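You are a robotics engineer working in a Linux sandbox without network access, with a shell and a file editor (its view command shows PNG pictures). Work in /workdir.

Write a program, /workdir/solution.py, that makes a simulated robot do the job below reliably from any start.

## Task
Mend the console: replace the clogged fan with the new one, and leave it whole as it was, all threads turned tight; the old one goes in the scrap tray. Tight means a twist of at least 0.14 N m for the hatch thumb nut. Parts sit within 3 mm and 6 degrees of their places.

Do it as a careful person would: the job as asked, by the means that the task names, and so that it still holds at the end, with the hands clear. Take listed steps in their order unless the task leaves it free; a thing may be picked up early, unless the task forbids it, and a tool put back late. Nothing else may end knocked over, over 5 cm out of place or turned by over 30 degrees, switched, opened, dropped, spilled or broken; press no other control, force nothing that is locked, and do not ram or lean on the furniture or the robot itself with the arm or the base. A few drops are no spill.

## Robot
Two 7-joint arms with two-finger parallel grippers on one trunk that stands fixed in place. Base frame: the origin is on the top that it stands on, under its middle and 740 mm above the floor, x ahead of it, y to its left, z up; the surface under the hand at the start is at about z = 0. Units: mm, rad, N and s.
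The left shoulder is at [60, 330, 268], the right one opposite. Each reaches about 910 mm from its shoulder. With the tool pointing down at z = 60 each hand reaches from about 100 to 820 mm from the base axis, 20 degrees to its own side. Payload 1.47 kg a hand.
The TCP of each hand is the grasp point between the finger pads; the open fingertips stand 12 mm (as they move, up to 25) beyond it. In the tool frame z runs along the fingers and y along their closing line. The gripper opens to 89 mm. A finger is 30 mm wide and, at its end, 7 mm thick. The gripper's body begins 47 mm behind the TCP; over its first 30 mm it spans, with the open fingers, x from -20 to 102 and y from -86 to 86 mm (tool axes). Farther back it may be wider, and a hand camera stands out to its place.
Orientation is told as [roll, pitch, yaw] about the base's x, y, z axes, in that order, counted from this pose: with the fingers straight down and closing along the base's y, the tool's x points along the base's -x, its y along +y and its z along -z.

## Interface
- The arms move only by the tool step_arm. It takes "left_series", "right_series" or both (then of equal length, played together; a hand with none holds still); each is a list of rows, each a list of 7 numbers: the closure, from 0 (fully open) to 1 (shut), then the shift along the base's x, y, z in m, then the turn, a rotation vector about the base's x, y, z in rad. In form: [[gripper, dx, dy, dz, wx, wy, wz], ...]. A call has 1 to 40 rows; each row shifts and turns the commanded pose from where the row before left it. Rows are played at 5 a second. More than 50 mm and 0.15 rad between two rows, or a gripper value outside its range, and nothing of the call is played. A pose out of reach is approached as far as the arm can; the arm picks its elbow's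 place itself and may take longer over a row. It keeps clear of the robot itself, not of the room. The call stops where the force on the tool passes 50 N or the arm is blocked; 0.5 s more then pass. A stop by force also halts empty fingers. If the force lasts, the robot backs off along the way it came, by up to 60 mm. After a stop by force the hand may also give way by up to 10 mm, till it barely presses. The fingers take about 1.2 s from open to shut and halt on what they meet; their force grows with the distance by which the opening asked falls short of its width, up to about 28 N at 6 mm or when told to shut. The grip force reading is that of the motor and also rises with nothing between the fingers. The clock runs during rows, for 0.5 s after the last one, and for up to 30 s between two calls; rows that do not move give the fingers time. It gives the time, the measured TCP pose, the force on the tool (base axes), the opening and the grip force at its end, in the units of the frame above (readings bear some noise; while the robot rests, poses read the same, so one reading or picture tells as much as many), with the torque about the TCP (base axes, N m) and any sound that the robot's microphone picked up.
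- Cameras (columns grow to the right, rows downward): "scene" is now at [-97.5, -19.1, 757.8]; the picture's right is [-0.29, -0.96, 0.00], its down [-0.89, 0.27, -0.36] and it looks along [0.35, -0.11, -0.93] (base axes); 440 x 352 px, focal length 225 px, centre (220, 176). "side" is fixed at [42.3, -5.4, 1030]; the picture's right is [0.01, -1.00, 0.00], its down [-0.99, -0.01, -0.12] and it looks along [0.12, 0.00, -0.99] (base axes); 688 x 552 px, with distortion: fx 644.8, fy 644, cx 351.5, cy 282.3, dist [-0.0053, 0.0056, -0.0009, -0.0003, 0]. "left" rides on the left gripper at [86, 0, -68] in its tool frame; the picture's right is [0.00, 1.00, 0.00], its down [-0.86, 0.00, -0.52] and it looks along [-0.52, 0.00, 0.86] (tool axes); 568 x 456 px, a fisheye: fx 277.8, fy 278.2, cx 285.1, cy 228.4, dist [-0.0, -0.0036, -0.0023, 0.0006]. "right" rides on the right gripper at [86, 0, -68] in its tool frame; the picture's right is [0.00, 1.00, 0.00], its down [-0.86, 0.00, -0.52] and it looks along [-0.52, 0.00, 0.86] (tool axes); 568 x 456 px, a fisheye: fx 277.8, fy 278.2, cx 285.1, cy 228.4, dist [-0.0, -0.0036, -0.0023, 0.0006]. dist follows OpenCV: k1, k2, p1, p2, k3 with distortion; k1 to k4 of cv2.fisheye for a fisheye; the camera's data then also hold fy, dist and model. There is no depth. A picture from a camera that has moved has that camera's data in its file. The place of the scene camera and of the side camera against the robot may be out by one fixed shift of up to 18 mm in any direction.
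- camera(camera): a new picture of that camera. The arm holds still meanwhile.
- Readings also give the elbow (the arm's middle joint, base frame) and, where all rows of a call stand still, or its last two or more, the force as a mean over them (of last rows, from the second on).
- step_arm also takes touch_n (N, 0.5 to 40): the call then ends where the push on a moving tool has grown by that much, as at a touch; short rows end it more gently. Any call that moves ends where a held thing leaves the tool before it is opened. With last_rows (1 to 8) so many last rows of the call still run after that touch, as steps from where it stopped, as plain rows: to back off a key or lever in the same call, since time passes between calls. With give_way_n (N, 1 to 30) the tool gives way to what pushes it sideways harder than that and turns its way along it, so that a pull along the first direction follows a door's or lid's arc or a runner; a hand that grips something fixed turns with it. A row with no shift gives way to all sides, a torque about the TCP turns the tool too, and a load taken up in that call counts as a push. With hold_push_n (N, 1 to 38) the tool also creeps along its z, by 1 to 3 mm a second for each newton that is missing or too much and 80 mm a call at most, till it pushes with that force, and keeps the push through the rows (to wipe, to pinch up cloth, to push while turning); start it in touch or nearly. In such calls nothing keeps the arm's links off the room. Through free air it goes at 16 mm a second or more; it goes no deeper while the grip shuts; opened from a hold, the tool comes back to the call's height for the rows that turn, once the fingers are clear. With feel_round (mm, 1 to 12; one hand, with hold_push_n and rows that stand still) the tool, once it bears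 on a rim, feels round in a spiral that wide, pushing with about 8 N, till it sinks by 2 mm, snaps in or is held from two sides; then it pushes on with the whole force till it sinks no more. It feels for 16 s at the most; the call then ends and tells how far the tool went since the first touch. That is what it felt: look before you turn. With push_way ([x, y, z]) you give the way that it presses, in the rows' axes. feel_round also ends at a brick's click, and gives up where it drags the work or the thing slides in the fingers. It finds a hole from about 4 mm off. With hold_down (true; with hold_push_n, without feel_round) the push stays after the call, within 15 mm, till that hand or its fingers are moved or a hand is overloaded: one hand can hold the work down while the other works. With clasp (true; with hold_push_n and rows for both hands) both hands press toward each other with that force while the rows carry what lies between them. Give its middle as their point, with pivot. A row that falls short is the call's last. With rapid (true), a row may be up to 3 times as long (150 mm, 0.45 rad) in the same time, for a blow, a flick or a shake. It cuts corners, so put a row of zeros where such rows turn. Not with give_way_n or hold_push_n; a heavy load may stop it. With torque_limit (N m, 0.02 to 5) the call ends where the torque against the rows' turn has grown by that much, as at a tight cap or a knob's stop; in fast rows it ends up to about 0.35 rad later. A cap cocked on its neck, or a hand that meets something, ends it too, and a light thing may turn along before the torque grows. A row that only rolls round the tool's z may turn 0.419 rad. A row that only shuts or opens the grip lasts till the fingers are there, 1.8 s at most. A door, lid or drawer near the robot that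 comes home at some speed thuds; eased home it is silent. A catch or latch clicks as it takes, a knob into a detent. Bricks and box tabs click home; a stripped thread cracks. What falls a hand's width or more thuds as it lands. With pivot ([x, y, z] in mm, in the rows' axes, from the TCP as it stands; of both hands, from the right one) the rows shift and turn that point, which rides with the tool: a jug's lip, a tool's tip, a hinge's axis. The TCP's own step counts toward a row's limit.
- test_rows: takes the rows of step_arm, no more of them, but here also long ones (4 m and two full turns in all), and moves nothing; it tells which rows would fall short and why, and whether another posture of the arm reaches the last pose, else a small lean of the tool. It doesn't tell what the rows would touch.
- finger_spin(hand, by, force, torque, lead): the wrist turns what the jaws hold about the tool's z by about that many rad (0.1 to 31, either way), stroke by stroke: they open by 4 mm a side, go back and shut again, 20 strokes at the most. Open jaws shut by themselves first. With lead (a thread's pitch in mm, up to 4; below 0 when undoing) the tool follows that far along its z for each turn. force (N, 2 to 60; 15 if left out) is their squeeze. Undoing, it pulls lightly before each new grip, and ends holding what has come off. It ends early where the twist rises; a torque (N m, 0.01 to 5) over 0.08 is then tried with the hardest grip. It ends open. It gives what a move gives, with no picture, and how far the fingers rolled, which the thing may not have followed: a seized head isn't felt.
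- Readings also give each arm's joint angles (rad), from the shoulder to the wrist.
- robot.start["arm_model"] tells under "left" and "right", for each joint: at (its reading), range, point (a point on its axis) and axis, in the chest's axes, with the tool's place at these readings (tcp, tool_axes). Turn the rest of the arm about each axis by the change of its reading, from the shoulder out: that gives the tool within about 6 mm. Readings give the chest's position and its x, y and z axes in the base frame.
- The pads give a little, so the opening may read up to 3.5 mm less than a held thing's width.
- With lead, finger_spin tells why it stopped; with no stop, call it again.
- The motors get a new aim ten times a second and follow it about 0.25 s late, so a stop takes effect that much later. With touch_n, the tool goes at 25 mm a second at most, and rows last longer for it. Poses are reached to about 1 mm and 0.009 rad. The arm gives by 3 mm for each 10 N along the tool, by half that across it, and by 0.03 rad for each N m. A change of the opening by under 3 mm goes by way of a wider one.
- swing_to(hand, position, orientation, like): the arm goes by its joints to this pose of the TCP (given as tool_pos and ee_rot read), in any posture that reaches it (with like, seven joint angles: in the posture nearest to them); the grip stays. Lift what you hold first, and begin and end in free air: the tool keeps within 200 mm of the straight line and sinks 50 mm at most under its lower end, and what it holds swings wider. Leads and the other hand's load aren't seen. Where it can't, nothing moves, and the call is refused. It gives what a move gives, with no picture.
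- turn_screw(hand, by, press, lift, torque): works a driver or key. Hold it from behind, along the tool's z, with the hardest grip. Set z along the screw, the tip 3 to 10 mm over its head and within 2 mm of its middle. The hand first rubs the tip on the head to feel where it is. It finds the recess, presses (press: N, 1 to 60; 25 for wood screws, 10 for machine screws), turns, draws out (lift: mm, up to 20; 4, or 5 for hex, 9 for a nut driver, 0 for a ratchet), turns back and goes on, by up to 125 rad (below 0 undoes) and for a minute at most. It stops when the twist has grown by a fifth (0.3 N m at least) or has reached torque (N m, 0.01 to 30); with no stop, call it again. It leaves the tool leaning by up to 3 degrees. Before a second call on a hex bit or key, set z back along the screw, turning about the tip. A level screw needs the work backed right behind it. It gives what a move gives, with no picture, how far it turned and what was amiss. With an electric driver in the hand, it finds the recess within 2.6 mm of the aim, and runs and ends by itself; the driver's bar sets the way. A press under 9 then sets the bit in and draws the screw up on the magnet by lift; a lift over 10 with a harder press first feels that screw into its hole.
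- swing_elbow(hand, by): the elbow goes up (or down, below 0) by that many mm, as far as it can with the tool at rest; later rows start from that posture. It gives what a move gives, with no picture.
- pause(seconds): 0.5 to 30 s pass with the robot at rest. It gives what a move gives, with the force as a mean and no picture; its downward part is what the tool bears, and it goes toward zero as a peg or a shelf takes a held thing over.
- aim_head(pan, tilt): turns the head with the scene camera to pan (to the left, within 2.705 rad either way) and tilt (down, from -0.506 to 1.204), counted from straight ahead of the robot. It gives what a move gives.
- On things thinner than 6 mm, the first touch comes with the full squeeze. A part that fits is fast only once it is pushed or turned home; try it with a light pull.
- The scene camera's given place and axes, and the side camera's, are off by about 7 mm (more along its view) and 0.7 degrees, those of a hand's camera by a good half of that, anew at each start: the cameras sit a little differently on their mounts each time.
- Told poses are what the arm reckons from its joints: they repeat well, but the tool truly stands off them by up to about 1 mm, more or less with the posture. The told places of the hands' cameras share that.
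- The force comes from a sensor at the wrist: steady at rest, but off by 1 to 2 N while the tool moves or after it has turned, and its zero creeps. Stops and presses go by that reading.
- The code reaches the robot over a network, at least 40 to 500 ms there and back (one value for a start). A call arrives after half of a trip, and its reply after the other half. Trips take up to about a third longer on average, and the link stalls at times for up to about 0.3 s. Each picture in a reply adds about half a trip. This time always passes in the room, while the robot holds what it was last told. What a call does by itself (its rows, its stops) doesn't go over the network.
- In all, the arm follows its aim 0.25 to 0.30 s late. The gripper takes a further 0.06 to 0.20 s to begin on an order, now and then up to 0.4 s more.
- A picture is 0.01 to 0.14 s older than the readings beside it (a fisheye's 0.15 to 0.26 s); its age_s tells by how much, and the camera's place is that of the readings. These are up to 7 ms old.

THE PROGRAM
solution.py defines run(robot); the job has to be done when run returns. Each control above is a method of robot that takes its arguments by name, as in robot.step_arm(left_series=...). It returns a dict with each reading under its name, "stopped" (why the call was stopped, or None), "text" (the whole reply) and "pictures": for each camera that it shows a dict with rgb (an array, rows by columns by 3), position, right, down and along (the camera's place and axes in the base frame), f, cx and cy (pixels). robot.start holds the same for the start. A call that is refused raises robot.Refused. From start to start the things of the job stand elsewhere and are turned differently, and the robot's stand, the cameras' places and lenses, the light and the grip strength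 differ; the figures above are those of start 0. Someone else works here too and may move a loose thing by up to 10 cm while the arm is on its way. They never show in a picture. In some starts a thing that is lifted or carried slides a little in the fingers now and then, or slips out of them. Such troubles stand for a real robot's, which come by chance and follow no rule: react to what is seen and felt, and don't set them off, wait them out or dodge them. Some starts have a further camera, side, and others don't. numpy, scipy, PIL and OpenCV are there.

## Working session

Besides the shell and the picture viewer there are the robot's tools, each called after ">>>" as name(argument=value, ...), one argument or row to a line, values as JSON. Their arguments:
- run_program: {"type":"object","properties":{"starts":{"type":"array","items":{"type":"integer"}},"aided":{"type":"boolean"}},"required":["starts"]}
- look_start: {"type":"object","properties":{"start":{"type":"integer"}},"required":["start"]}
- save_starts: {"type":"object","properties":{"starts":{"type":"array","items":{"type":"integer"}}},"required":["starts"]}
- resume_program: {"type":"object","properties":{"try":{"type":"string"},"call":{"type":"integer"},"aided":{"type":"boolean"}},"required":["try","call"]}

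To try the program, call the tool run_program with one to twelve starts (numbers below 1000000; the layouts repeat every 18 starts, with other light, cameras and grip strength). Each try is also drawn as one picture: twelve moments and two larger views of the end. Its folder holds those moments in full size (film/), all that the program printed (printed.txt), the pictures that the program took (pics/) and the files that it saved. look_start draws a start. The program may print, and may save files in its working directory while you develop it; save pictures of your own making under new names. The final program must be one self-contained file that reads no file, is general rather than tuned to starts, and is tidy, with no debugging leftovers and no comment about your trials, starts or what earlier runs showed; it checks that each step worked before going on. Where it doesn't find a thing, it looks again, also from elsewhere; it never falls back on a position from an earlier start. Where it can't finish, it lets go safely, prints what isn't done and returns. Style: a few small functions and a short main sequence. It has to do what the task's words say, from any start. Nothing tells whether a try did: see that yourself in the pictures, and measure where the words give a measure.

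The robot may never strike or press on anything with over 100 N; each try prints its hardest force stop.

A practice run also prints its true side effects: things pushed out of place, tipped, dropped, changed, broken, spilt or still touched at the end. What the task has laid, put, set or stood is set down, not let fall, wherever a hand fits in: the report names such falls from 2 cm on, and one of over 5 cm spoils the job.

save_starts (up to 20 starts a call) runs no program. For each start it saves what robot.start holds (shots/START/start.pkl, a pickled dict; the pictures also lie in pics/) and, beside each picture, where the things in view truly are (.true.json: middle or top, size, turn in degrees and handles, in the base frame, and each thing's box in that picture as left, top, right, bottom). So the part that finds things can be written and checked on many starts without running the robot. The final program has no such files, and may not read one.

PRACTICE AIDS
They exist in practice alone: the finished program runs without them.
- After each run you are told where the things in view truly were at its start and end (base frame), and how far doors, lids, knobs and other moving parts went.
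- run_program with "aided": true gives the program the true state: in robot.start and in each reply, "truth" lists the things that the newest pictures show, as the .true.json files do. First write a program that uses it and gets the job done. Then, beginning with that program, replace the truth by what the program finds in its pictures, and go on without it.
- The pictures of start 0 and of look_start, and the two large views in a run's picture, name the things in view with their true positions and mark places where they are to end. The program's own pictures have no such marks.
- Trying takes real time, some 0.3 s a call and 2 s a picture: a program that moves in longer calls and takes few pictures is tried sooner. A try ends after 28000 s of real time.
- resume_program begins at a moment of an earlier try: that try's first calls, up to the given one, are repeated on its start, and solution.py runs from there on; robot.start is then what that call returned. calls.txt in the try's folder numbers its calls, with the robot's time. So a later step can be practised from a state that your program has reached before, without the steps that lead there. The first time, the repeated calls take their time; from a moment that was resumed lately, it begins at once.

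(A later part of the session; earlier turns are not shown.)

```bash
cd /workdir; python3 -c "
import cv2,numpy as np
ims=[cv2.imread(f'shots/{i}/pics/000_scene.png') for i in range(18)]
print([i.shape for i in ims])
for k in range(2):
    g=np.vstack([np.hstack(ims[k*9+r*3:k*9+r*3+3]) for r in range(3)])
    cv2.imwrite(f'pics/scene_grid{k}.png',g)
"
python3 - <<'E'
import json,glob
for i in range(18):
    d={}
    for f in glob.glob(f'/workdir/shots/{i}/pics/*.true.json'):
        t=json.load(open(f))
        if isinstance(t,dict): t=t.get('things',t)
        for o in t:
            d[json.dumps({k:v for k,v in o.items() if 'box' not in k})]=1
    print(i)
    for k in sorted(d): print('   ',k)
E
```

```text
[(352, 440, 3), (352, 440, 3), (352, 440, 3), (352, 440, 3), (352, 440, 3), (352, 440, 3), (352, 440, 3), (352, 440, 3), (352, 440, 3), (352, 440, 3), (352, 440, 3), (352, 440, 3), (352, 440, 3), (352, 440, 3), (352, 440, 3), (352, 440, 3), (352, 440, 3), (352, 440, 3)]
0
    {"name": "beige kit board", "centre": [262.0, 60.0, 3.0], "size": [760.0, 240.0, 6.0], "yaw": -90.0, "tilt": 0, "foot_top_z": [0.0, 6.0]}
    {"name": "console leaflet", "centre": [524.0, 101.0, 133.0], "size": [420.0, 193.0, 265.0], "yaw": -94.0, "tilt": 0, "foot_top_z": [0.0, 265.0]}
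    {"name": "game console", "centre": [237.0, 15.0, 47.0], "size": [260.0, 170.0, 82.0], "yaw": -90.0, "tilt": 0, "foot_top_z": [6.0, 88.0]}
    {"name": "hatch thumb nut", "centre": [237.0, -30.0, 85.0], "size": [22.0, 22.0, 17.0], "yaw": -90.0, "tilt": 0, "foot_top_z": [77.0, 94.0]}
    {"name": "hatch thumb nut", "centre": [237.0, 120.0, 85.0], "size": [22.0, 22.0, 17.0], "yaw": -90.0, "tilt": 0, "foot_top_z": [77.0, 94.0]}
    {"name": "insulating tape", "centre": [610.0, -260.0, 10.0], "size": [62.0, 62.0, 19.0], "yaw": -90.0, "tilt": 0, "foot_top_z": [0.0, 19.0]}
    {"name": "new fan", "centre": [123.0, 210.0, 11.0], "size": [50.0, 50.0, 15.0], "yaw": -8.0, "tilt": 7, "foot_top_z": [0.0, 22.0]}
    {"name": "scrap tray", "centre": [207.0, -225.0, 20.0], "size": [130.0, 110.0, 28.0], "yaw": -90.0, "tilt": 0, "foot_top_z": [6.0, 34.0]}
    {"name": "scrap tray", "top": [207.0, -225.0, 10.0], "size": [120.0, 100.0], "yaw": -90.0}
    {"name": "service hatch", "centre": [237.0, 45.0, 83.0], "size": [176.0, 132.0, 19.0], "yaw": -90.0, "tilt": 0, "foot_top_z": [74.0, 93.0]}
1
    {"name": "beige kit board", "centre": [312.0, 110.0, 3.0], "size": [760.0, 240.0, 6.0], "yaw": -90.0, "tilt": 0, "foot_top_z": [0.0, 6.0]}
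    {"name": "console leaflet", "centre": [571.0, 190.0, 133.0], "size": [420.0, 193.0, 265.0], "yaw": -92.0, "tilt": 0, "foot_top_z": [0.0, 265.0]}
    {"name": "game console", "centre": [287.0, 65.0, 47.0], "size": [260.0, 170.0, 82.0], "yaw": -90.0, "tilt": 0, "foot_top_z": [6.0, 88.0]}
    {"name": "hatch thumb nut", "centre": [287.0, 170.0, 85.0], "size": [22.0, 22.0, 17.0], "yaw": -90.0, "tilt": 0, "foot_top_z": [77.0, 94.0]}
    {"name": "hatch thumb nut", "centre": [287.0, 20.0, 85.0], "size": [22.0, 22.0, 17.0], "yaw": -90.0, "tilt": 0, "foot_top_z": [77.0, 94.0]}
    {"name": "insulating tape", "centre": [660.0, -210.0, 10.0], "size": [62.0, 62.0, 19.0], "yaw": -90.0, "tilt": 0, "foot_top_z": [0.0, 19.0]}
    {"name": "mug", "centre": [630.0, -350.0, 48.0], "size": [116.0, 78.0, 95.0], "yaw": -50.0, "tilt": 0, "foot_top_z": [0.0, 95.0], "handles": [[665.0, -391.0, 56.0]]}
    {"name": "new fan", "centre": [182.0, 248.0, 12.0], "size": [50.0, 50.0, 15.0], "yaw": 160.0, "tilt": 8, "foot_top_z": [0.0, 24.0]}
    {"name": "scrap tray", "centre": [257.0, -175.0, 20.0], "size": [130.0, 110.0, 28.0], "yaw": -90.0, "tilt": 0, "foot_top_z": [6.0, 34.0]}
    {"name": "scrap tray", "top": [257.0, -175.0, 10.0], "size": [120.0, 100.0], "yaw": -90.0}
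    {"name": "service hatch", "centre": [287.0, 95.0, 83.0], "size": [176.0, 132.0, 19.0], "yaw": -90.0, "tilt": 0, "foot_top_z": [74.0, 93.0]}
2
    {"name": "beige kit board", "centre": [312.0, 10.0, 3.0], "size": [760.0, 240.0, 6.0], "yaw": -90.0, "tilt": 0, "foot_top_z": [0.0, 6.0]}
    {"name": "console leaflet", "centre": [570.0, -13.0, 133.0], "size": [420.0, 193.0, 265.0], "yaw": -87.0, "tilt": 0, "foot_top_z": [0.0, 265.0]}
    {"name": "game console", "centre": [287.0, -35.0, 47.0], "size": [260.0, 170.0, 82.0], "yaw": -90.0, "tilt": 0, "foot_top_z": [6.0, 88.0]}
    {"name": "hatch thumb nut", "centre": [287.0, -80.0, 85.0], "size": [22.0, 22.0, 17.0], "yaw": -90.0, "tilt": 0, "foot_top_z": [77.0, 94.0]}
    {"name": "hatch thumb nut", "centre": [287.0, 70.0, 85.0], "size": [22.0, 22.0, 17.0], "yaw": -90.0, "tilt": 0, "foot_top_z": [77.0, 94.0]}
    {"name": "insulating tape", "centre": [660.0, -310.0, 10.0], "size": [62.0, 62.0, 19.0], "yaw": -90.0, "tilt": 0, "foot_top_z": [0.0, 19.0]}
    {"name": "mug", "centre": [630.0, -450.0, 48.0], "size": [116.0, 78.0, 95.0], "yaw": -50.0, "tilt": 0, "foot_top_z": [0.0, 95.0], "handles": [[665.0, -491.0, 56.0]]}
    {"name": "new fan", "centre": [215.0, 225.0, 14.0], "size": [50.0, 50.0, 15.0], "yaw": -34.0, "tilt": 0, "foot_top_z": [6.0, 21.0]}
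    {"name": "scrap tray", "centre": [257.0, -275.0, 20.0], "size": [130.0, 110.0, 28.0], "yaw": -90.0, "tilt": 0, "foot_top_z": [6.0, 34.0]}
    {"name": "scrap tray", "top": [257.0, -275.0, 10.0], "size": [120.0, 100.0], "yaw": -90.0}
    {"name": "service hatch", "centre": [287.0, -5.0, 83.0], "size": [176.0, 132.0, 19.0], "yaw": -90.0, "tilt": 0, "foot_top_z": [74.0, 93.0]}
3
    {"name": "beige kit board", "centre": [262.0, 60.0, 3.0], "size": [760.0, 240.0, 6.0], "yaw": -90.0, "tilt": 0, "foot_top_z": [0.0, 6.0]}
    {"name": "console leaflet", "centre": [537.0, 7.0, 133.0], "size": [420.0, 193.0, 265.0], "yaw": -95.0, "tilt": 0, "foot_top_z": [0.0, 265.0]}
    {"name": "game console", "centre": [237.0, 15.0, 47.0], "size": [260.0, 170.0, 82.0], "yaw": -90.0, "tilt": 0, "foot_top_z": [6.0, 88.0]}
    {"name": "hatch thumb nut", "centre": [237.0, -30.0, 85.0], "size": [22.0, 22.0, 17.0], "yaw": -90.0, "tilt": 0, "foot_top_z": [77.0, 94.0]}
    {"name": "hatch thumb nut", "centre": [237.0, 120.0, 85.0], "size": [22.0, 22.0, 17.0], "yaw": -90.0, "tilt": 0, "foot_top_z": [77.0, 94.0]}
    {"name": "insulating tape", "centre": [610.0, -260.0, 10.0], "size": [62.0, 62.0, 19.0], "yaw": -90.0, "tilt": 0, "foot_top_z": [0.0, 19.0]}
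    {"name": "new fan", "centre": [65.0, 197.0, 8.0], "size": [50.0, 50.0, 15.0], "yaw": -161.0, "tilt": 0, "foot_top_z": [0.0, 15.0]}
    {"name": "scrap tray", "centre": [207.0, -225.0, 20.0], "size": [130.0, 110.0, 28.0], "yaw": -90.0, "tilt": 0, "foot_top_z": [6.0, 34.0]}
    {"name": "scrap tray", "top": [207.0, -225.0, 10.0], "size": [120.0, 100.0], "yaw": -90.0}
    {"name": "service hatch", "centre": [237.0, 45.0, 83.0], "size": [176.0, 132.0, 19.0], "yaw": -90.0, "tilt": 0, "foot_top_z": [74.0, 93.0]}
4
    {"name": "beige kit board", "centre": [312.0, 60.0, 3.0], "size": [760.0, 240.0, 6.0], "yaw": -90.0, "tilt": 0, "foot_top_z": [0.0, 6.0]}
    {"name": "console leaflet", "centre": [583.0, 130.0, 133.0], "size": [420.0, 193.0, 265.0], "yaw": -93.0, "tilt": 0, "foot_top_z": [0.0, 265.0]}
    {"name": "game console", "centre": [287.0, 15.0, 47.0], "size": [260.0, 170.0, 82.0], "yaw": -90.0, "tilt": 0, "foot_top_z": [6.0, 88.0]}
    {"name": "hatch thumb nut", "centre": [287.0, -30.0, 85.0], "size": [22.0, 22.0, 17.0], "yaw": -90.0, "tilt": 0, "foot_top_z": [77.0, 94.0]}
    {"name": "hatch thumb nut", "centre": [287.0, 120.0, 85.0], "size": [22.0, 22.0, 17.0], "yaw": -90.0, "tilt": 0, "foot_top_z": [77.0, 94.0]}
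    {"name": "new fan", "centre": [222.0, 192.0, 14.0], "size": [50.0, 50.0, 15.0], "yaw": -61.0, "tilt": 0, "foot_top_z": [6.0, 21.0]}
    {"name": "scrap tray", "centre": [257.0, -225.0, 20.0], "size": [130.0, 110.0, 28.0], "yaw": -90.0, "tilt": 0, "foot_top_z": [6.0, 34.0]}
    {"name": "scrap tray", "top": [257.0, -225.0, 10.0], "size": [120.0, 100.0], "yaw": -90.0}
    {"name": "service hatch", "centre": [287.0, 45.0, 83.0], "size": [176.0, 132.0, 19.0], "yaw": -90.0, "tilt": 0, "foot_top_z": [74.0, 93.0]}
5
    {"name": "beige kit board", "centre": [312.0, 10.0, 3.0], "size": [760.0, 240.0, 6.0], "yaw": -90.0, "tilt": 0, "foot_top_z": [0.0, 6.0]}
    {"name": "console leaflet", "centre": [555.0, -43.0, 133.0], "size": [420.0, 193.0, 265.0], "yaw": -87.0, "tilt": 0, "foot_top_z": [0.0, 265.0]}
    {"name": "game console", "centre": [287.0, -35.0, 47.0], "size": [260.0, 170.0, 82.0], "yaw": -90.0, "tilt": 0, "foot_top_z": [6.0, 88.0]}
    {"name": "hatch thumb nut", "centre": [287.0, -80.0, 85.0], "size": [22.0, 22.0, 17.0], "yaw": -90.0, "tilt": 0, "foot_top_z": [77.0, 94.0]}
    {"name": "hatch thumb nut", "centre": [287.0, 70.0, 85.0], "size": [22.0, 22.0, 17.0], "yaw": -90.0, "tilt": 0, "foot_top_z": [77.0, 94.0]}
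    {"name": "insulating tape", "centre": [660.0, -310.0, 10.0], "size": [62.0, 62.0, 19.0], "yaw": -90.0, "tilt": 0, "foot_top_z": [0.0, 19.0]}
    {"name": "mug", "centre": [630.0, -450.0, 48.0], "size": [116.0, 78.0, 95.0], "yaw": -50.0, "tilt": 0, "foot_top_z": [0.0, 95.0], "handles": [[665.0, -491.0, 56.0]]}
    {"name": "new fan", "centre": [259.0, 246.0, 14.0], "size": [50.0, 50.0, 15.0], "yaw": -171.0, "tilt": 0, "foot_top_z": [6.0, 21.0]}
    {"name": "scrap tray", "centre": [257.0, -275.0, 20.0], "size": [130.0, 110.0, 28.0], "yaw": -90.0, "tilt": 0, "foot_top_z": [6.0, 34.0]}
    {"name": "scrap tray", "top": [257.0, -275.0, 10.0], "size": [120.0, 100.0], "yaw": -90.0}
    {"name": "service hatch", "centre": [287.0, -5.0, 83.0], "size": [176.0, 132.0, 19.0], "yaw": -90.0, "tilt": 0, "foot_top_z": [74.0, 93.0]}
6
    {"name": "beige kit board", "centre": [312.0, 160.0, 3.0], "size": [760.0, 240.0, 6.0], "yaw": -90.0, "tilt": 0, "foot_top_z": [0.0, 6.0]}
    {"name": "console leaflet", "centre": [575.0, 104.0, 133.0], "size": [420.0, 193.0, 265.0], "yaw": -88.0, "tilt": 0, "foot_top_z": [0.0, 265.0]}
    {"name": "game console", "centre": [287.0, 115.0, 47.0], "size": [260.0, 170.0, 82.0], "yaw": -90.0, "tilt": 0, "foot_top_z": [6.0, 88.0]}
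    {"name": "hatch thumb nut", "centre": [287.0, 220.0, 85.0], "size": [22.0, 22.0, 17.0], "yaw": -90.0, "tilt": 0, "foot_top_z": [77.0, 94.0]}
    {"name": "hatch thumb nut", "centre": [287.0, 70.0, 85.0], "size": [22.0, 22.0, 17.0], "yaw": -90.0, "tilt": 0, "foot_top_z": [77.0, 94.0]}
    {"name": "insulating tape", "centre": [660.0, -160.0, 10.0], "size": [62.0, 62.0, 19.0], "yaw": -90.0, "tilt": 0, "foot_top_z": [0.0, 19.0]}
    {"name": "mug", "centre": [630.0, -300.0, 48.0], "size": [116.0, 78.0, 95.0], "yaw": -50.0, "tilt": 0, "foot_top_z": [0.0, 95.0], "handles": [[664.0, -341.0, 56.0]]}
    {"name": "new fan", "centre": [356.0, 287.0, 14.0], "size": [50.0, 50.0, 15.0], "yaw": 179.0, "tilt": 0, "foot_top_z": [6.0, 21.0]}
    {"name": "scrap tray", "centre": [257.0, -125.0, 20.0], "size": [130.0, 110.0, 28.0], "yaw": -90.0, "tilt": 0, "foot_top_z": [6.0, 34.0]}
    {"name": "scrap tray", "top": [257.0, -125.0, 10.0], "size": [120.0, 100.0], "yaw": -90.0}
    {"name": "service hatch", "centre": [287.0, 145.0, 83.0], "size": [176.0, 132.0, 19.0], "yaw": -90.0, "tilt": 0, "foot_top_z": [74.0, 93.0]}
7
    {"name": "beige kit board", "centre": [312.0, 10.0, 3.0], "size": [760.0, 240.0, 6.0], "yaw": -90.0, "tilt": 0, "foot_top_z": [0.0, 6.0]}
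    {"name": "console leaflet", "centre": [577.0, 131.0, 133.0], "size": [420.0, 193.0, 265.0], "yaw": -81.0, "tilt": 0, "foot_top_z": [0.0, 265.0]}
    {"name": "game console", "centre": [287.0, -35.0, 47.0], "size": [260.0, 170.0, 82.0], "yaw": -90.0, "tilt": 0, "foot_top_z": [6.0, 88.0]}
    {"name": "hatch thumb nut", "centre": [287.0, -80.0, 85.0], "size": [22.0, 22.0, 17.0], "yaw": -90.0, "tilt": 0, "foot_top_z": [77.0, 94.0]}
    {"name": "hatch thumb nut", "centre": [287.0, 70.0, 85.0], "size": [22.0, 22.0, 17.0], "yaw": -90.0, "tilt": 0, "foot_top_z": [77.0, 94.0]}
    {"name": "new fan", "centre": [199.0, 243.0, 14.0], "size": [50.0, 50.0, 15.0], "yaw": -121.0, "tilt": 0, "foot_top_z": [6.0, 21.0]}
    {"name": "scrap tray", "centre": [257.0, -275.0, 20.0], "size": [130.0, 110.0, 28.0], "yaw": -90.0, "tilt": 0, "foot_top_z": [6.0, 34.0]}
    {"name": "scrap tray", "top": [257.0, -275.0, 10.0], "size": [120.0, 100.0], "yaw": -90.0}
    {"name": "service hatch", "centre": [287.0, -5.0, 83.0], "size": [176.0, 132.0, 19.0], "yaw": -90.0, "tilt": 0, "foot_top_z": [74.0, 93.0]}
8
    {"name": "beige kit board", "centre": [312.0, 60.0, 3.0], "size": [760.0, 240.0, 6.0], "yaw": -90.0, "tilt": 0, "foot_top_z": [0.0, 6.0]}
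    {"name": "console leaflet", "centre": [622.0, 98.0, 133.0], "size": [420.0, 193.0, 265.0], "yaw": -92.0, "tilt": 0, "foot_top_z": [0.0, 265.0]}
    {"name": "game console", "centre": [287.0, 15.0, 47.0], "size": [260.0, 170.0, 82.0], "yaw": -90.0, "tilt": 0, "foot_top_z": [6.0, 88.0]}
    {"name": "hatch thumb nut", "centre": [287.0, -30.0, 85.0], "size": [22.0, 22.0, 17.0], "yaw": -90.0, "tilt": 0, "foot_top_z": [77.0, 94.0]}
    {"name": "hatch thumb nut", "centre": [287.0, 120.0, 85.0], "size": [22.0, 22.0, 17.0], "yaw": -90.0, "tilt": 0, "foot_top_z": [77.0, 94.0]}
    {"name": "insulating tape", "centre": [660.0, -260.0, 10.0], "size": [62.0, 62.0, 19.0], "yaw": -90.0, "tilt": 0, "foot_top_z": [0.0, 19.0]}
    {"name": "mug", "centre": [630.0, -400.0, 48.0], "size": [116.0, 78.0, 95.0], "yaw": -50.0, "tilt": 0, "foot_top_z": [0.0, 95.0], "handles": [[665.0, -441.0, 56.0]]}
    {"name": "new fan", "centre": [274.0, 227.0, 14.0], "size": [50.0, 50.0, 15.0], "yaw": -45.0, "tilt": 0, "foot_top_z": [6.0, 21.0]}
    {"name": "scrap tray", "centre": [257.0, -225.0, 20.0], "size": [130.0, 110.0, 28.0], "yaw": -90.0, "tilt": 0, "foot_top_z": [6.0, 34.0]}
    {"name": "scrap tray", "top": [257.0, -225.0, 10.0], "size": [120.0, 100.0], "yaw": -90.0}
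    {"name": "service hatch", "centre": [287.0, 45.0, 83.0], "size": [176.0, 132.0, 19.0], "yaw": -90.0, "tilt": 0, "foot_top_z": [74.0, 93.0]}
9
    {"name": "beige kit board", "centre": [312.0, 10.0, 3.0], "size": [760.0, 240.0, 6.0], "yaw": -90.0, "tilt": 0, "foot_top_z": [0.0, 6.0]}
    {"name": "console leaflet", "centre": [579.0, 27.0, 133.0], "size": [420.0, 193.0, 265.0], "yaw": -81.0, "tilt": 0, "foot_top_z": [0.0, 265.0]}
    {"name": "game console", "centre": [287.0, -35.0, 47.0], "size": [260.0, 170.0, 82.0], "yaw": -90.0, "tilt": 0, "foot_top_z": [6.0, 88.0]}
    {"name": "hatch thumb nut", "centre": [287.0, -80.0, 85.0], "size": [22.0, 22.0, 17.0], "yaw": -90.0, "tilt": 0, "foot_top_z": [77.0, 94.0]}
    {"name": "hatch thumb nut", "centre": [287.0, 70.0, 85.0], "size": [22.0, 22.0, 17.0], "yaw": -90.0, "tilt": 0, "foot_top_z": [77.0, 94.0]}
    {"name": "new fan", "centre": [182.0, 228.0, 12.0], "size": [50.0, 50.0, 15.0], "yaw": -177.0, "tilt": 10, "foot_top_z": [0.0, 24.0]}
    {"name": "scrap tray", "centre": [257.0, -275.0, 20.0], "size": [130.0, 110.0, 28.0], "yaw": -90.0, "tilt": 0, "foot_top_z": [6.0, 34.0]}
    {"name": "scrap tray", "top": [257.0, -275.0, 10.0], "size": [120.0, 100.0], "yaw": -90.0}
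    {"name": "service hatch", "centre": [287.0, -5.0, 83.0], "size": [176.0, 132.0, 19.0], "yaw": -90.0, "tilt": 0, "foot_top_z": [74.0, 93.0]}
10
    {"name": "beige kit board", "centre": [262.0, 60.0, 3.0], "size": [760.0, 240.0, 6.0], "yaw": -90.0, "tilt": 0, "foot_top_z": [0.0, 6.0]}
    {"name": "console leaflet", "centre": [537.0, 82.0, 133.0], "size": [420.0, 193.0, 265.0], "yaw": -98.0, "tilt": 0, "foot_top_z": [0.0, 265.0]}
    {"name": "game console", "centre": [237.0, 15.0, 47.0], "size": [260.0, 170.0, 82.0], "yaw": -90.0, "tilt": 0, "foot_top_z": [6.0, 88.0]}
    {"name": "hatch thumb nut", "centre": [237.0, -30.0, 85.0], "size": [22.0, 22.0, 17.0], "yaw": -90.0, "tilt": 0, "foot_top_z": [77.0, 94.0]}
    {"name": "hatch thumb nut", "centre": [237.0, 120.0, 85.0], "size": [22.0, 22.0, 17.0], "yaw": -90.0, "tilt": 0, "foot_top_z": [77.0, 94.0]}
    {"name": "new fan", "centre": [262.0, 239.0, 14.0], "size": [50.0, 50.0, 15.0], "yaw": -97.0, "tilt": 0, "foot_top_z": [6.0, 21.0]}
    {"name": "scrap tray", "centre": [207.0, -225.0, 20.0], "size": [130.0, 110.0, 28.0], "yaw": -90.0, "tilt": 0, "foot_top_z": [6.0, 34.0]}
    {"name": "scrap tray", "top": [207.0, -225.0, 10.0], "size": [120.0, 100.0], "yaw": -90.0}
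    {"name": "service hatch", "centre": [237.0, 45.0, 83.0], "size": [176.0, 132.0, 19.0], "yaw": -90.0, "tilt": 0, "foot_top_z": [74.0, 93.0]}
11
    {"name": "beige kit board", "centre": [262.0, 60.0, 3.0], "size": [760.0, 240.0, 6.0], "yaw": -90.0, "tilt": 0, "foot_top_z": [0.0, 6.0]}
    {"name": "console leaflet", "centre": [537.0, 55.0, 133.0], "size": [420.0, 193.0, 265.0], "yaw": -94.0, "tilt": 0, "foot_top_z": [0.0, 265.0]}
    {"name": "game console", "centre": [237.0, 15.0, 47.0], "size": [260.0, 170.0, 82.0], "yaw": -90.0, "tilt": 0, "foot_top_z": [6.0, 88.0]}
    {"name": "hatch thumb nut", "centre": [237.0, -30.0, 85.0], "size": [22.0, 22.0, 17.0], "yaw": -90.0, "tilt": 0, "foot_top_z": [77.0, 94.0]}
    {"name": "hatch thumb nut", "centre": [237.0, 120.0, 85.0], "size": [22.0, 22.0, 17.0], "yaw": -90.0, "tilt": 0, "foot_top_z": [77.0, 94.0]}
    {"name": "insulating tape", "centre": [610.0, -260.0, 10.0], "size": [62.0, 62.0, 19.0], "yaw": -90.0, "tilt": 0, "foot_top_z": [0.0, 19.0]}
    {"name": "mug", "centre": [580.0, -400.0, 48.0], "size": [116.0, 78.0, 95.0], "yaw": -50.0, "tilt": 0, "foot_top_z": [0.0, 95.0], "handles": [[615.0, -441.0, 56.0]]}
    {"name": "new fan", "centre": [191.0, 273.0, 14.0], "size": [50.0, 50.0, 15.0], "yaw": 124.0, "tilt": 0, "foot_top_z": [6.0, 21.0]}
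    {"name": "scrap tray", "centre": [207.0, -225.0, 20.0], "size": [130.0, 110.0, 28.0], "yaw": -90.0, "tilt": 0, "foot_top_z": [6.0, 34.0]}
    {"name": "scrap tray", "top": [207.0, -225.0, 10.0], "size": [120.0, 100.0], "yaw": -90.0}
    {"name": "service hatch", "centre": [237.0, 45.0, 83.0], "size": [176.0, 132.0, 19.0], "yaw": -90.0, "tilt": 0, "foot_top_z": [74.0, 93.0]}
12
    {"name": "beige kit board", "centre": [312.0, 110.0, 3.0], "size": [760.0, 240.0, 6.0], "yaw": -90.0, "tilt": 0, "foot_top_z": [0.0, 6.0]}
    {"name": "console leaflet", "centre": [597.0, 118.0, 133.0], "size": [420.0, 193.0, 265.0], "yaw": -90.0, "tilt": 0, "foot_top_z": [0.0, 265.0]}
    {"name": "game console", "centre": [287.0, 65.0, 47.0], "size": [260.0, 170.0, 82.0], "yaw": -90.0, "tilt": 0, "foot_top_z": [6.0, 88.0]}
    {"name": "hatch thumb nut", "centre": [287.0, 170.0, 85.0], "size": [22.0, 22.0, 17.0], "yaw": -90.0, "tilt": 0, "foot_top_z": [77.0, 94.0]}
    {"name": "hatch thumb nut", "centre": [287.0, 20.0, 85.0], "size": [22.0, 22.0, 17.0], "yaw": -90.0, "tilt": 0, "foot_top_z": [77.0, 94.0]}
    {"name": "insulating tape", "centre": [660.0, -210.0, 10.0], "size": [62.0, 62.0, 19.0], "yaw": -90.0, "tilt": 0, "foot_top_z": [0.0, 19.0]}
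    {"name": "new fan", "centre": [305.0, 318.0, 14.0], "size": [50.0, 50.0, 15.0], "yaw": 70.0, "tilt": 0, "foot_top_z": [6.0, 21.0]}
    {"name": "scrap tray", "centre": [257.0, -175.0, 20.0], "size": [130.0, 110.0, 28.0], "yaw": -90.0, "tilt": 0, "foot_top_z": [6.0, 34.0]}
    {"name": "scrap tray", "top": [257.0, -175.0, 10.0], "size": [120.0, 100.0], "yaw": -90.0}
    {"name": "service hatch", "centre": [287.0, 95.0, 83.0], "size": [176.0, 132.0, 19.0], "yaw": -90.0, "tilt": 0, "foot_top_z": [74.0, 93.0]}
13
    {"name": "beige kit board", "centre": [312.0, 10.0, 3.0], "size": [760.0, 240.0, 6.0], "yaw": -90.0, "tilt": 0, "foot_top_z": [0.0, 6.0]}
    {"name": "console leaflet", "centre": [565.0, 87.0, 133.0], "size": [420.0, 193.0, 265.0], "yaw": -96.0, "tilt": 0, "foot_top_z": [0.0, 265.0]}
    {"name": "game console", "centre": [287.0, -35.0, 47.0], "size": [260.0, 170.0, 82.0], "yaw": -90.0, "tilt": 0, "foot_top_z": [6.0, 88.0]}
    {"name": "hatch thumb nut", "centre": [287.0, -80.0, 85.0], "size": [22.0, 22.0, 17.0], "yaw": -90.0, "tilt": 0, "foot_top_z": [77.0, 94.0]}
    {"name": "hatch thumb nut", "centre": [287.0, 70.0, 85.0], "size": [22.0, 22.0, 17.0], "yaw": -90.0, "tilt": 0, "foot_top_z": [77.0, 94.0]}
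    {"name": "insulating tape", "centre": [660.0, -310.0, 10.0], "size": [62.0, 62.0, 19.0], "yaw": -90.0, "tilt": 0, "foot_top_z": [0.0, 19.0]}
    {"name": "mug", "centre": [630.0, -450.0, 48.0], "size": [116.0, 78.0, 95.0], "yaw": -50.0, "tilt": 0, "foot_top_z": [0.0, 95.0], "handles": [[665.0, -491.0, 56.0]]}
    {"name": "new fan", "centre": [270.0, 218.0, 14.0], "size": [50.0, 50.0, 15.0], "yaw": -13.0, "tilt": 0, "foot_top_z": [6.0, 21.0]}
    {"name": "scrap tray", "centre": [257.0, -275.0, 20.0], "size": [130.0, 110.0, 28.0], "yaw": -90.0, "tilt": 0, "foot_top_z": [6.0, 34.0]}
    {"name": "scrap tray", "top": [257.0, -275.0, 10.0], "size": [120.0, 100.0], "yaw": -90.0}
    {"name": "service hatch", "centre": [287.0, -5.0, 83.0], "size": [176.0, 132.0, 19.0], "yaw": -90.0, "tilt": 0, "foot_top_z": [74.0, 93.0]}
14
    {"name": "beige kit board", "centre": [262.0, 60.0, 3.0], "size": [760.0, 240.0, 6.0], "yaw": -90.0, "tilt": 0, "foot_top_z": [0.0, 6.0]}
    {"name": "console leaflet", "centre": [509.0, 36.0, 133.0], "size": [420.0, 193.0, 265.0], "yaw": -90.0, "tilt": 0, "foot_top_z": [0.0, 265.0]}
    {"name": "game console", "centre": [237.0, 15.0, 47.0], "size": [260.0, 170.0, 82.0], "yaw": -90.0, "tilt": 0, "foot_top_z": [6.0, 88.0]}
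    {"name": "hatch thumb nut", "centre": [237.0, -30.0, 85.0], "size": [22.0, 22.0, 17.0], "yaw": -90.0, "tilt": 0, "foot_top_z": [77.0, 94.0]}
    {"name": "hatch thumb nut", "centre": [237.0, 120.0, 85.0], "size": [22.0, 22.0, 17.0], "yaw": -90.0, "tilt": 0, "foot_top_z": [77.0, 94.0]}
    {"name": "insulating tape", "centre": [610.0, -260.0, 10.0], "size": [62.0, 62.0, 19.0], "yaw": -90.0, "tilt": 0, "foot_top_z": [0.0, 19.0]}
    {"name": "new fan", "centre": [210.0, 262.0, 14.0], "size": [50.0, 50.0, 15.0], "yaw": -3.0, "tilt": 0, "foot_top_z": [6.0, 21.0]}
    {"name": "scrap tray", "centre": [207.0, -225.0, 20.0], "size": [130.0, 110.0, 28.0], "yaw": -90.0, "tilt": 0, "foot_top_z": [6.0, 34.0]}
    {"name": "scrap tray", "top": [207.0, -225.0, 10.0], "size": [120.0, 100.0], "yaw": -90.0}
    {"name": "service hatch", "centre": [237.0, 45.0, 83.0], "size": [176.0, 132.0, 19.0], "yaw": -90.0, "tilt": 0, "foot_top_z": [74.0, 93.0]}
15
    {"name": "beige kit board", "centre": [262.0, 60.0, 3.0], "size": [760.0, 240.0, 6.0], "yaw": -90.0, "tilt": 0, "foot_top_z": [0.0, 6.0]}
    {"name": "console leaflet", "centre": [540.0, 169.0, 133.0], "size": [420.0, 193.0, 265.0], "yaw": -97.0, "tilt": 0, "foot_top_z": [0.0, 265.0]}
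    {"name": "game console", "centre": [237.0, 15.0, 47.0], "size": [260.0, 170.0, 82.0], "yaw": -90.0, "tilt": 0, "foot_top_z": [6.0, 88.0]}
    {"name": "hatch thumb nut", "centre": [237.0, -30.0, 85.0], "size": [22.0, 22.0, 17.0], "yaw": -90.0, "tilt": 0, "foot_top_z": [77.0, 94.0]}
    {"name": "hatch thumb nut", "centre": [237.0, 120.0, 85.0], "size": [22.0, 22.0, 17.0], "yaw": -90.0, "tilt": 0, "foot_top_z": [77.0, 94.0]}
    {"name": "insulating tape", "centre": [610.0, -260.0, 10.0], "size": [62.0, 62.0, 19.0], "yaw": -90.0, "tilt": 0, "foot_top_z": [0.0, 19.0]}
    {"name": "new fan", "centre": [147.0, 224.0, 14.0], "size": [50.0, 50.0, 15.0], "yaw": 177.0, "tilt": 0, "foot_top_z": [6.0, 21.0]}
    {"name": "scrap tray", "centre": [207.0, -225.0, 20.0], "size": [130.0, 110.0, 28.0], "yaw": -90.0, "tilt": 0, "foot_top_z": [6.0, 34.0]}
    {"name": "scrap tray", "top": [207.0, -225.0, 10.0], "size": [120.0, 100.0], "yaw": -90.0}
    {"name": "service hatch", "centre": [237.0, 45.0, 83.0], "size": [176.0, 132.0, 19.0], "yaw": -90.0, "tilt": 0, "foot_top_z": [74.0, 93.0]}
16
    {"name": "beige kit board", "centre": [262.0, 60.0, 3.0], "size": [760.0, 240.0, 6.0], "yaw": -90.0, "tilt": 0, "foot_top_z": [0.0, 6.0]}
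    {"name": "console leaflet", "centre": [541.0, 32.0, 133.0], "size": [420.0, 193.0, 265.0], "yaw": -98.0, "tilt": 0, "foot_top_z": [0.0, 265.0]}
    {"name": "game console", "centre": [237.0, 15.0, 47.0], "size": [260.0, 170.0, 82.0], "yaw": -90.0, "tilt": 0, "foot_top_z": [6.0, 88.0]}
    {"name": "hatch thumb nut", "centre": [237.0, -30.0, 85.0], "size": [22.0, 22.0, 17.0], "yaw": -90.0, "tilt": 0, "foot_top_z": [77.0, 94.0]}
    {"name": "hatch thumb nut", "centre": [237.0, 120.0, 85.0], "size": [22.0, 22.0, 17.0], "yaw": -90.0, "tilt": 0, "foot_top_z": [77.0, 94.0]}
    {"name": "insulating tape", "centre": [610.0, -260.0, 10.0], "size": [62.0, 62.0, 19.0], "yaw": -90.0, "tilt": 0, "foot_top_z": [0.0, 19.0]}
    {"name": "mug", "centre": [580.0, -400.0, 48.0], "size": [116.0, 78.0, 95.0], "yaw": -50.0, "tilt": 0, "foot_top_z": [0.0, 95.0], "handles": [[615.0, -441.0, 56.0]]}
    {"name": "new fan", "centre": [282.0, 195.0, 14.0], "size": [50.0, 50.0, 15.0], "yaw": -112.0, "tilt": 0, "foot_top_z": [6.0, 21.0]}
    {"name": "scrap tray", "centre": [207.0, -225.0, 20.0], "size": [130.0, 110.0, 28.0], "yaw": -90.0, "tilt": 0, "foot_top_z": [6.0, 34.0]}
    {"name": "scrap tray", "top": [207.0, -225.0, 10.0], "size": [120.0, 100.0], "yaw": -90.0}
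    {"name": "service hatch", "centre": [237.0, 45.0, 83.0], "size": [176.0, 132.0, 19.0], "yaw": -90.0, "tilt": 0, "foot_top_z": [74.0, 93.0]}
17
    {"name": "beige kit board", "centre": [262.0, 60.0, 3.0], "size": [760.0, 240.0, 6.0], "yaw": -90.0, "tilt": 0, "foot_top_z": [0.0, 6.0]}
    {"name": "console leaflet", "centre": [533.0, 147.0, 133.0], "size": [420.0, 193.0, 265.0], "yaw": -98.0, "tilt": 0, "foot_top_z": [0.0, 265.0]}
    {"name": "game console", "centre": [237.0, 15.0, 47.0], "size": [260.0, 170.0, 82.0], "yaw": -90.0, "tilt": 0, "foot_top_z": [6.0, 88.0]}
    {"name": "hatch thumb nut", "centre": [237.0, -30.0, 85.0], "size": [22.0, 22.0, 17.0], "yaw": -90.0, "tilt": 0, "foot_top_z": [77.0, 94.0]}
    {"name": "hatch thumb nut", "centre": [237.0, 120.0, 85.0], "size": [22.0, 22.0, 17.0], "yaw": -90.0, "tilt": 0, "foot_top_z": [77.0, 94.0]}
    {"name": "insulating tape", "centre": [610.0, -260.0, 10.0], "size": [62.0, 62.0, 19.0], "yaw": -90.0, "tilt": 0, "foot_top_z": [0.0, 19.0]}
    {"name": "mug", "centre": [580.0, -400.0, 48.0], "size": [116.0, 78.0, 95.0], "yaw": -50.0, "tilt": 0, "foot_top_z": [0.0, 95.0], "handles": [[614.0, -441.0, 56.0]]}
    {"name": "new fan", "centre": [252.0, 189.0, 14.0], "size": [50.0, 50.0, 15.0], "yaw": 17.0, "tilt": 0, "foot_top_z": [6.0, 21.0]}
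    {"name": "scrap tray", "centre": [207.0, -225.0, 20.0], "size": [130.0, 110.0, 28.0], "yaw": -90.0, "tilt": 0, "foot_top_z": [6.0, 34.0]}
    {"name": "scrap tray", "top": [207.0, -225.0, 10.0], "size": [120.0, 100.0], "yaw": -90.0}
    {"name": "service hatch", "centre": [237.0, 45.0, 83.0], "size": [176.0, 132.0, 19.0], "yaw": -90.0, "tilt": 0, "foot_top_z": [74.0, 93.0]}
```

View /workdir/pics/scene_grid0.png

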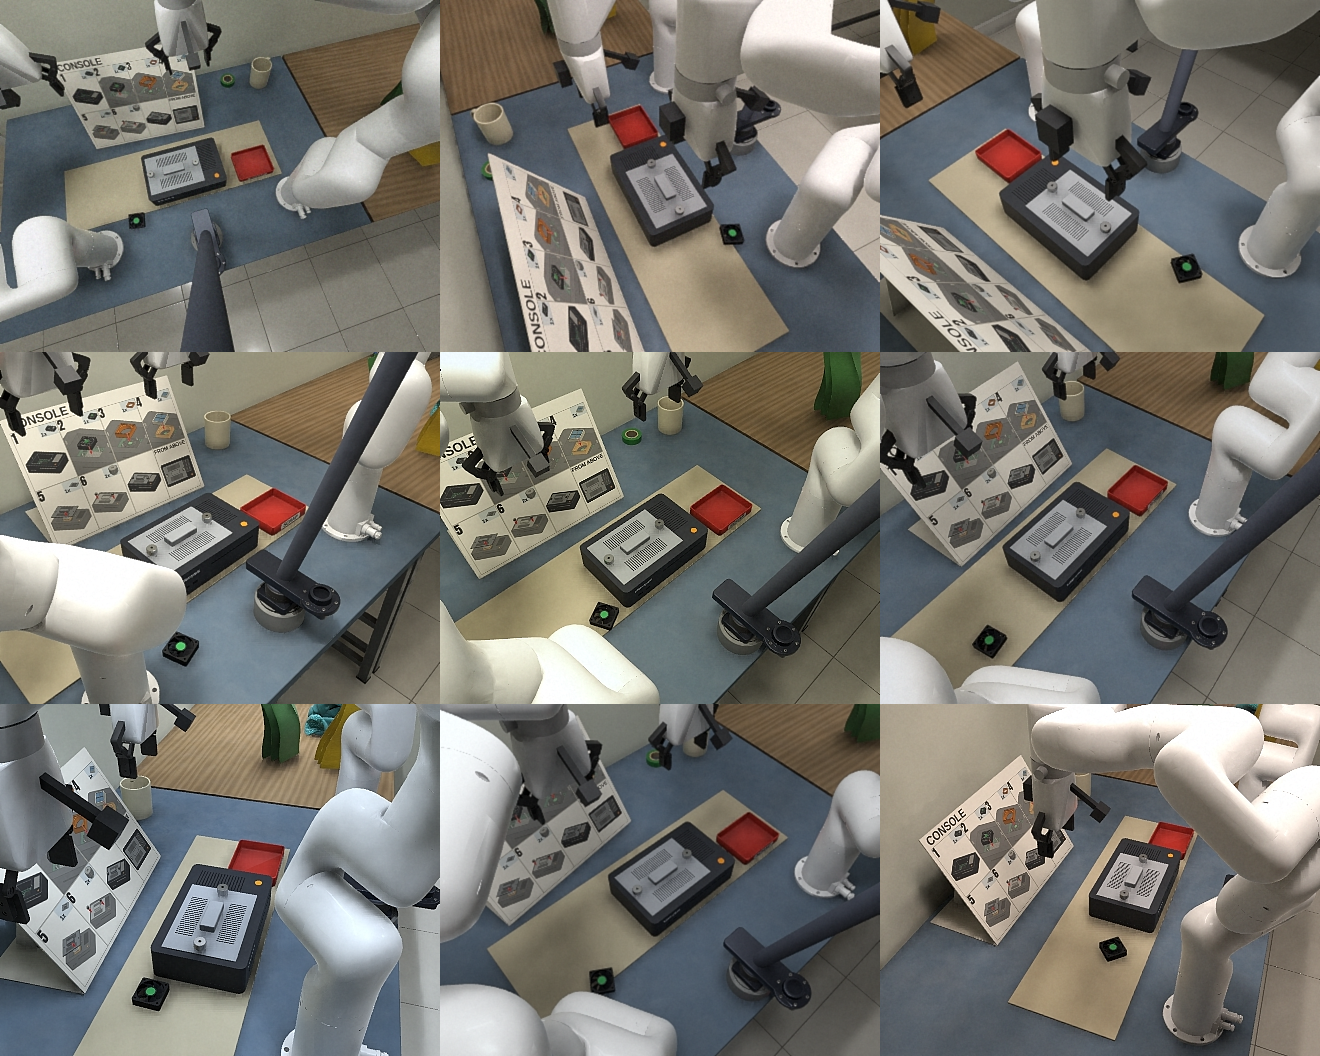

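View /workdir/pics/scene_grid1.png

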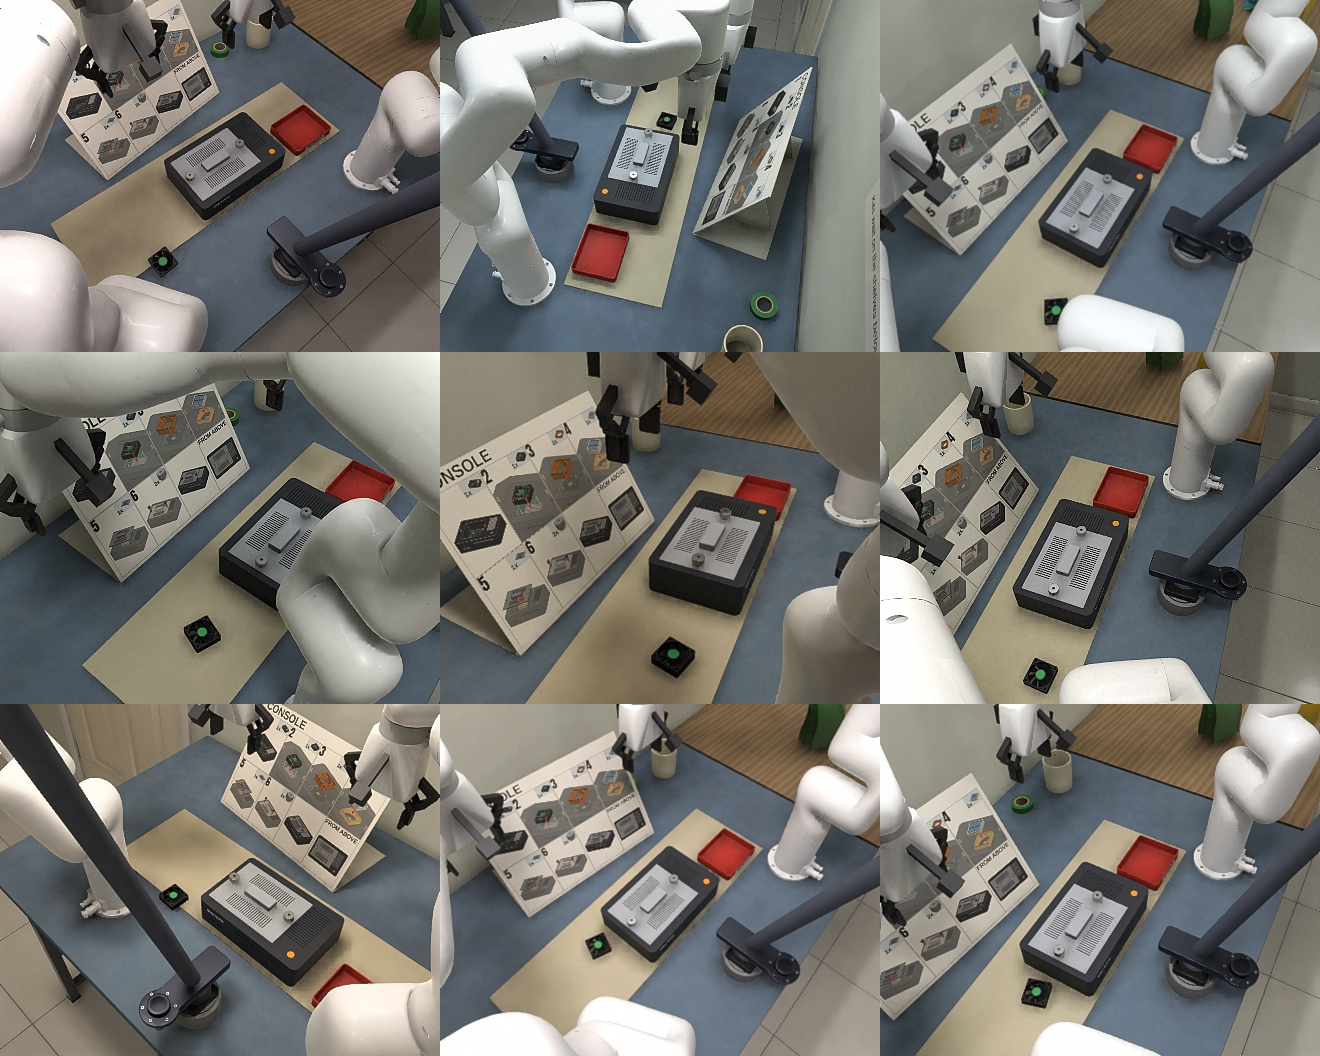

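```bash
cd /workdir; python3 - <<'E'
import pickle,numpy as np
for i in range(18):
    s=pickle.load(open(f'shots/{i}/start.pkl','rb'))
    print(i,s['left_tool_pos'],s['right_tool_pos'],s['left_ee_rot'],s['right_ee_rot'],s['chest position'],s['head pan, tilt'],list(s['pictures']), s['pictures']['scene']['position'],s['pictures']['scene']['f'],s['pictures']['left']['f'])
    print('     ',s['left_joint angles'],s['right_joint angles'])
E
```

```text
0 [374.0, 272.3, 362.5] [383.4, -77.2, 343.0] [0.0, 0.0, 0.0] [0.0, 0.0, 0.0] [-0.1, 0.0, 267.9] [-0.297, 1.201] ['scene', 'right', 'left', 'side'] [-97.5 -19.1 757.8] 224.9 277.8
      [1.417, -0.873, -0.728, 2.101, -0.543, 1.738, -2.344] [0.744, -0.23, -0.07, 1.955, -0.016, 1.419, -2.464]Traceback (most recent call last):
  File "<stdin>", line 4, in <module>
KeyError: 'head pan, tilt'
```

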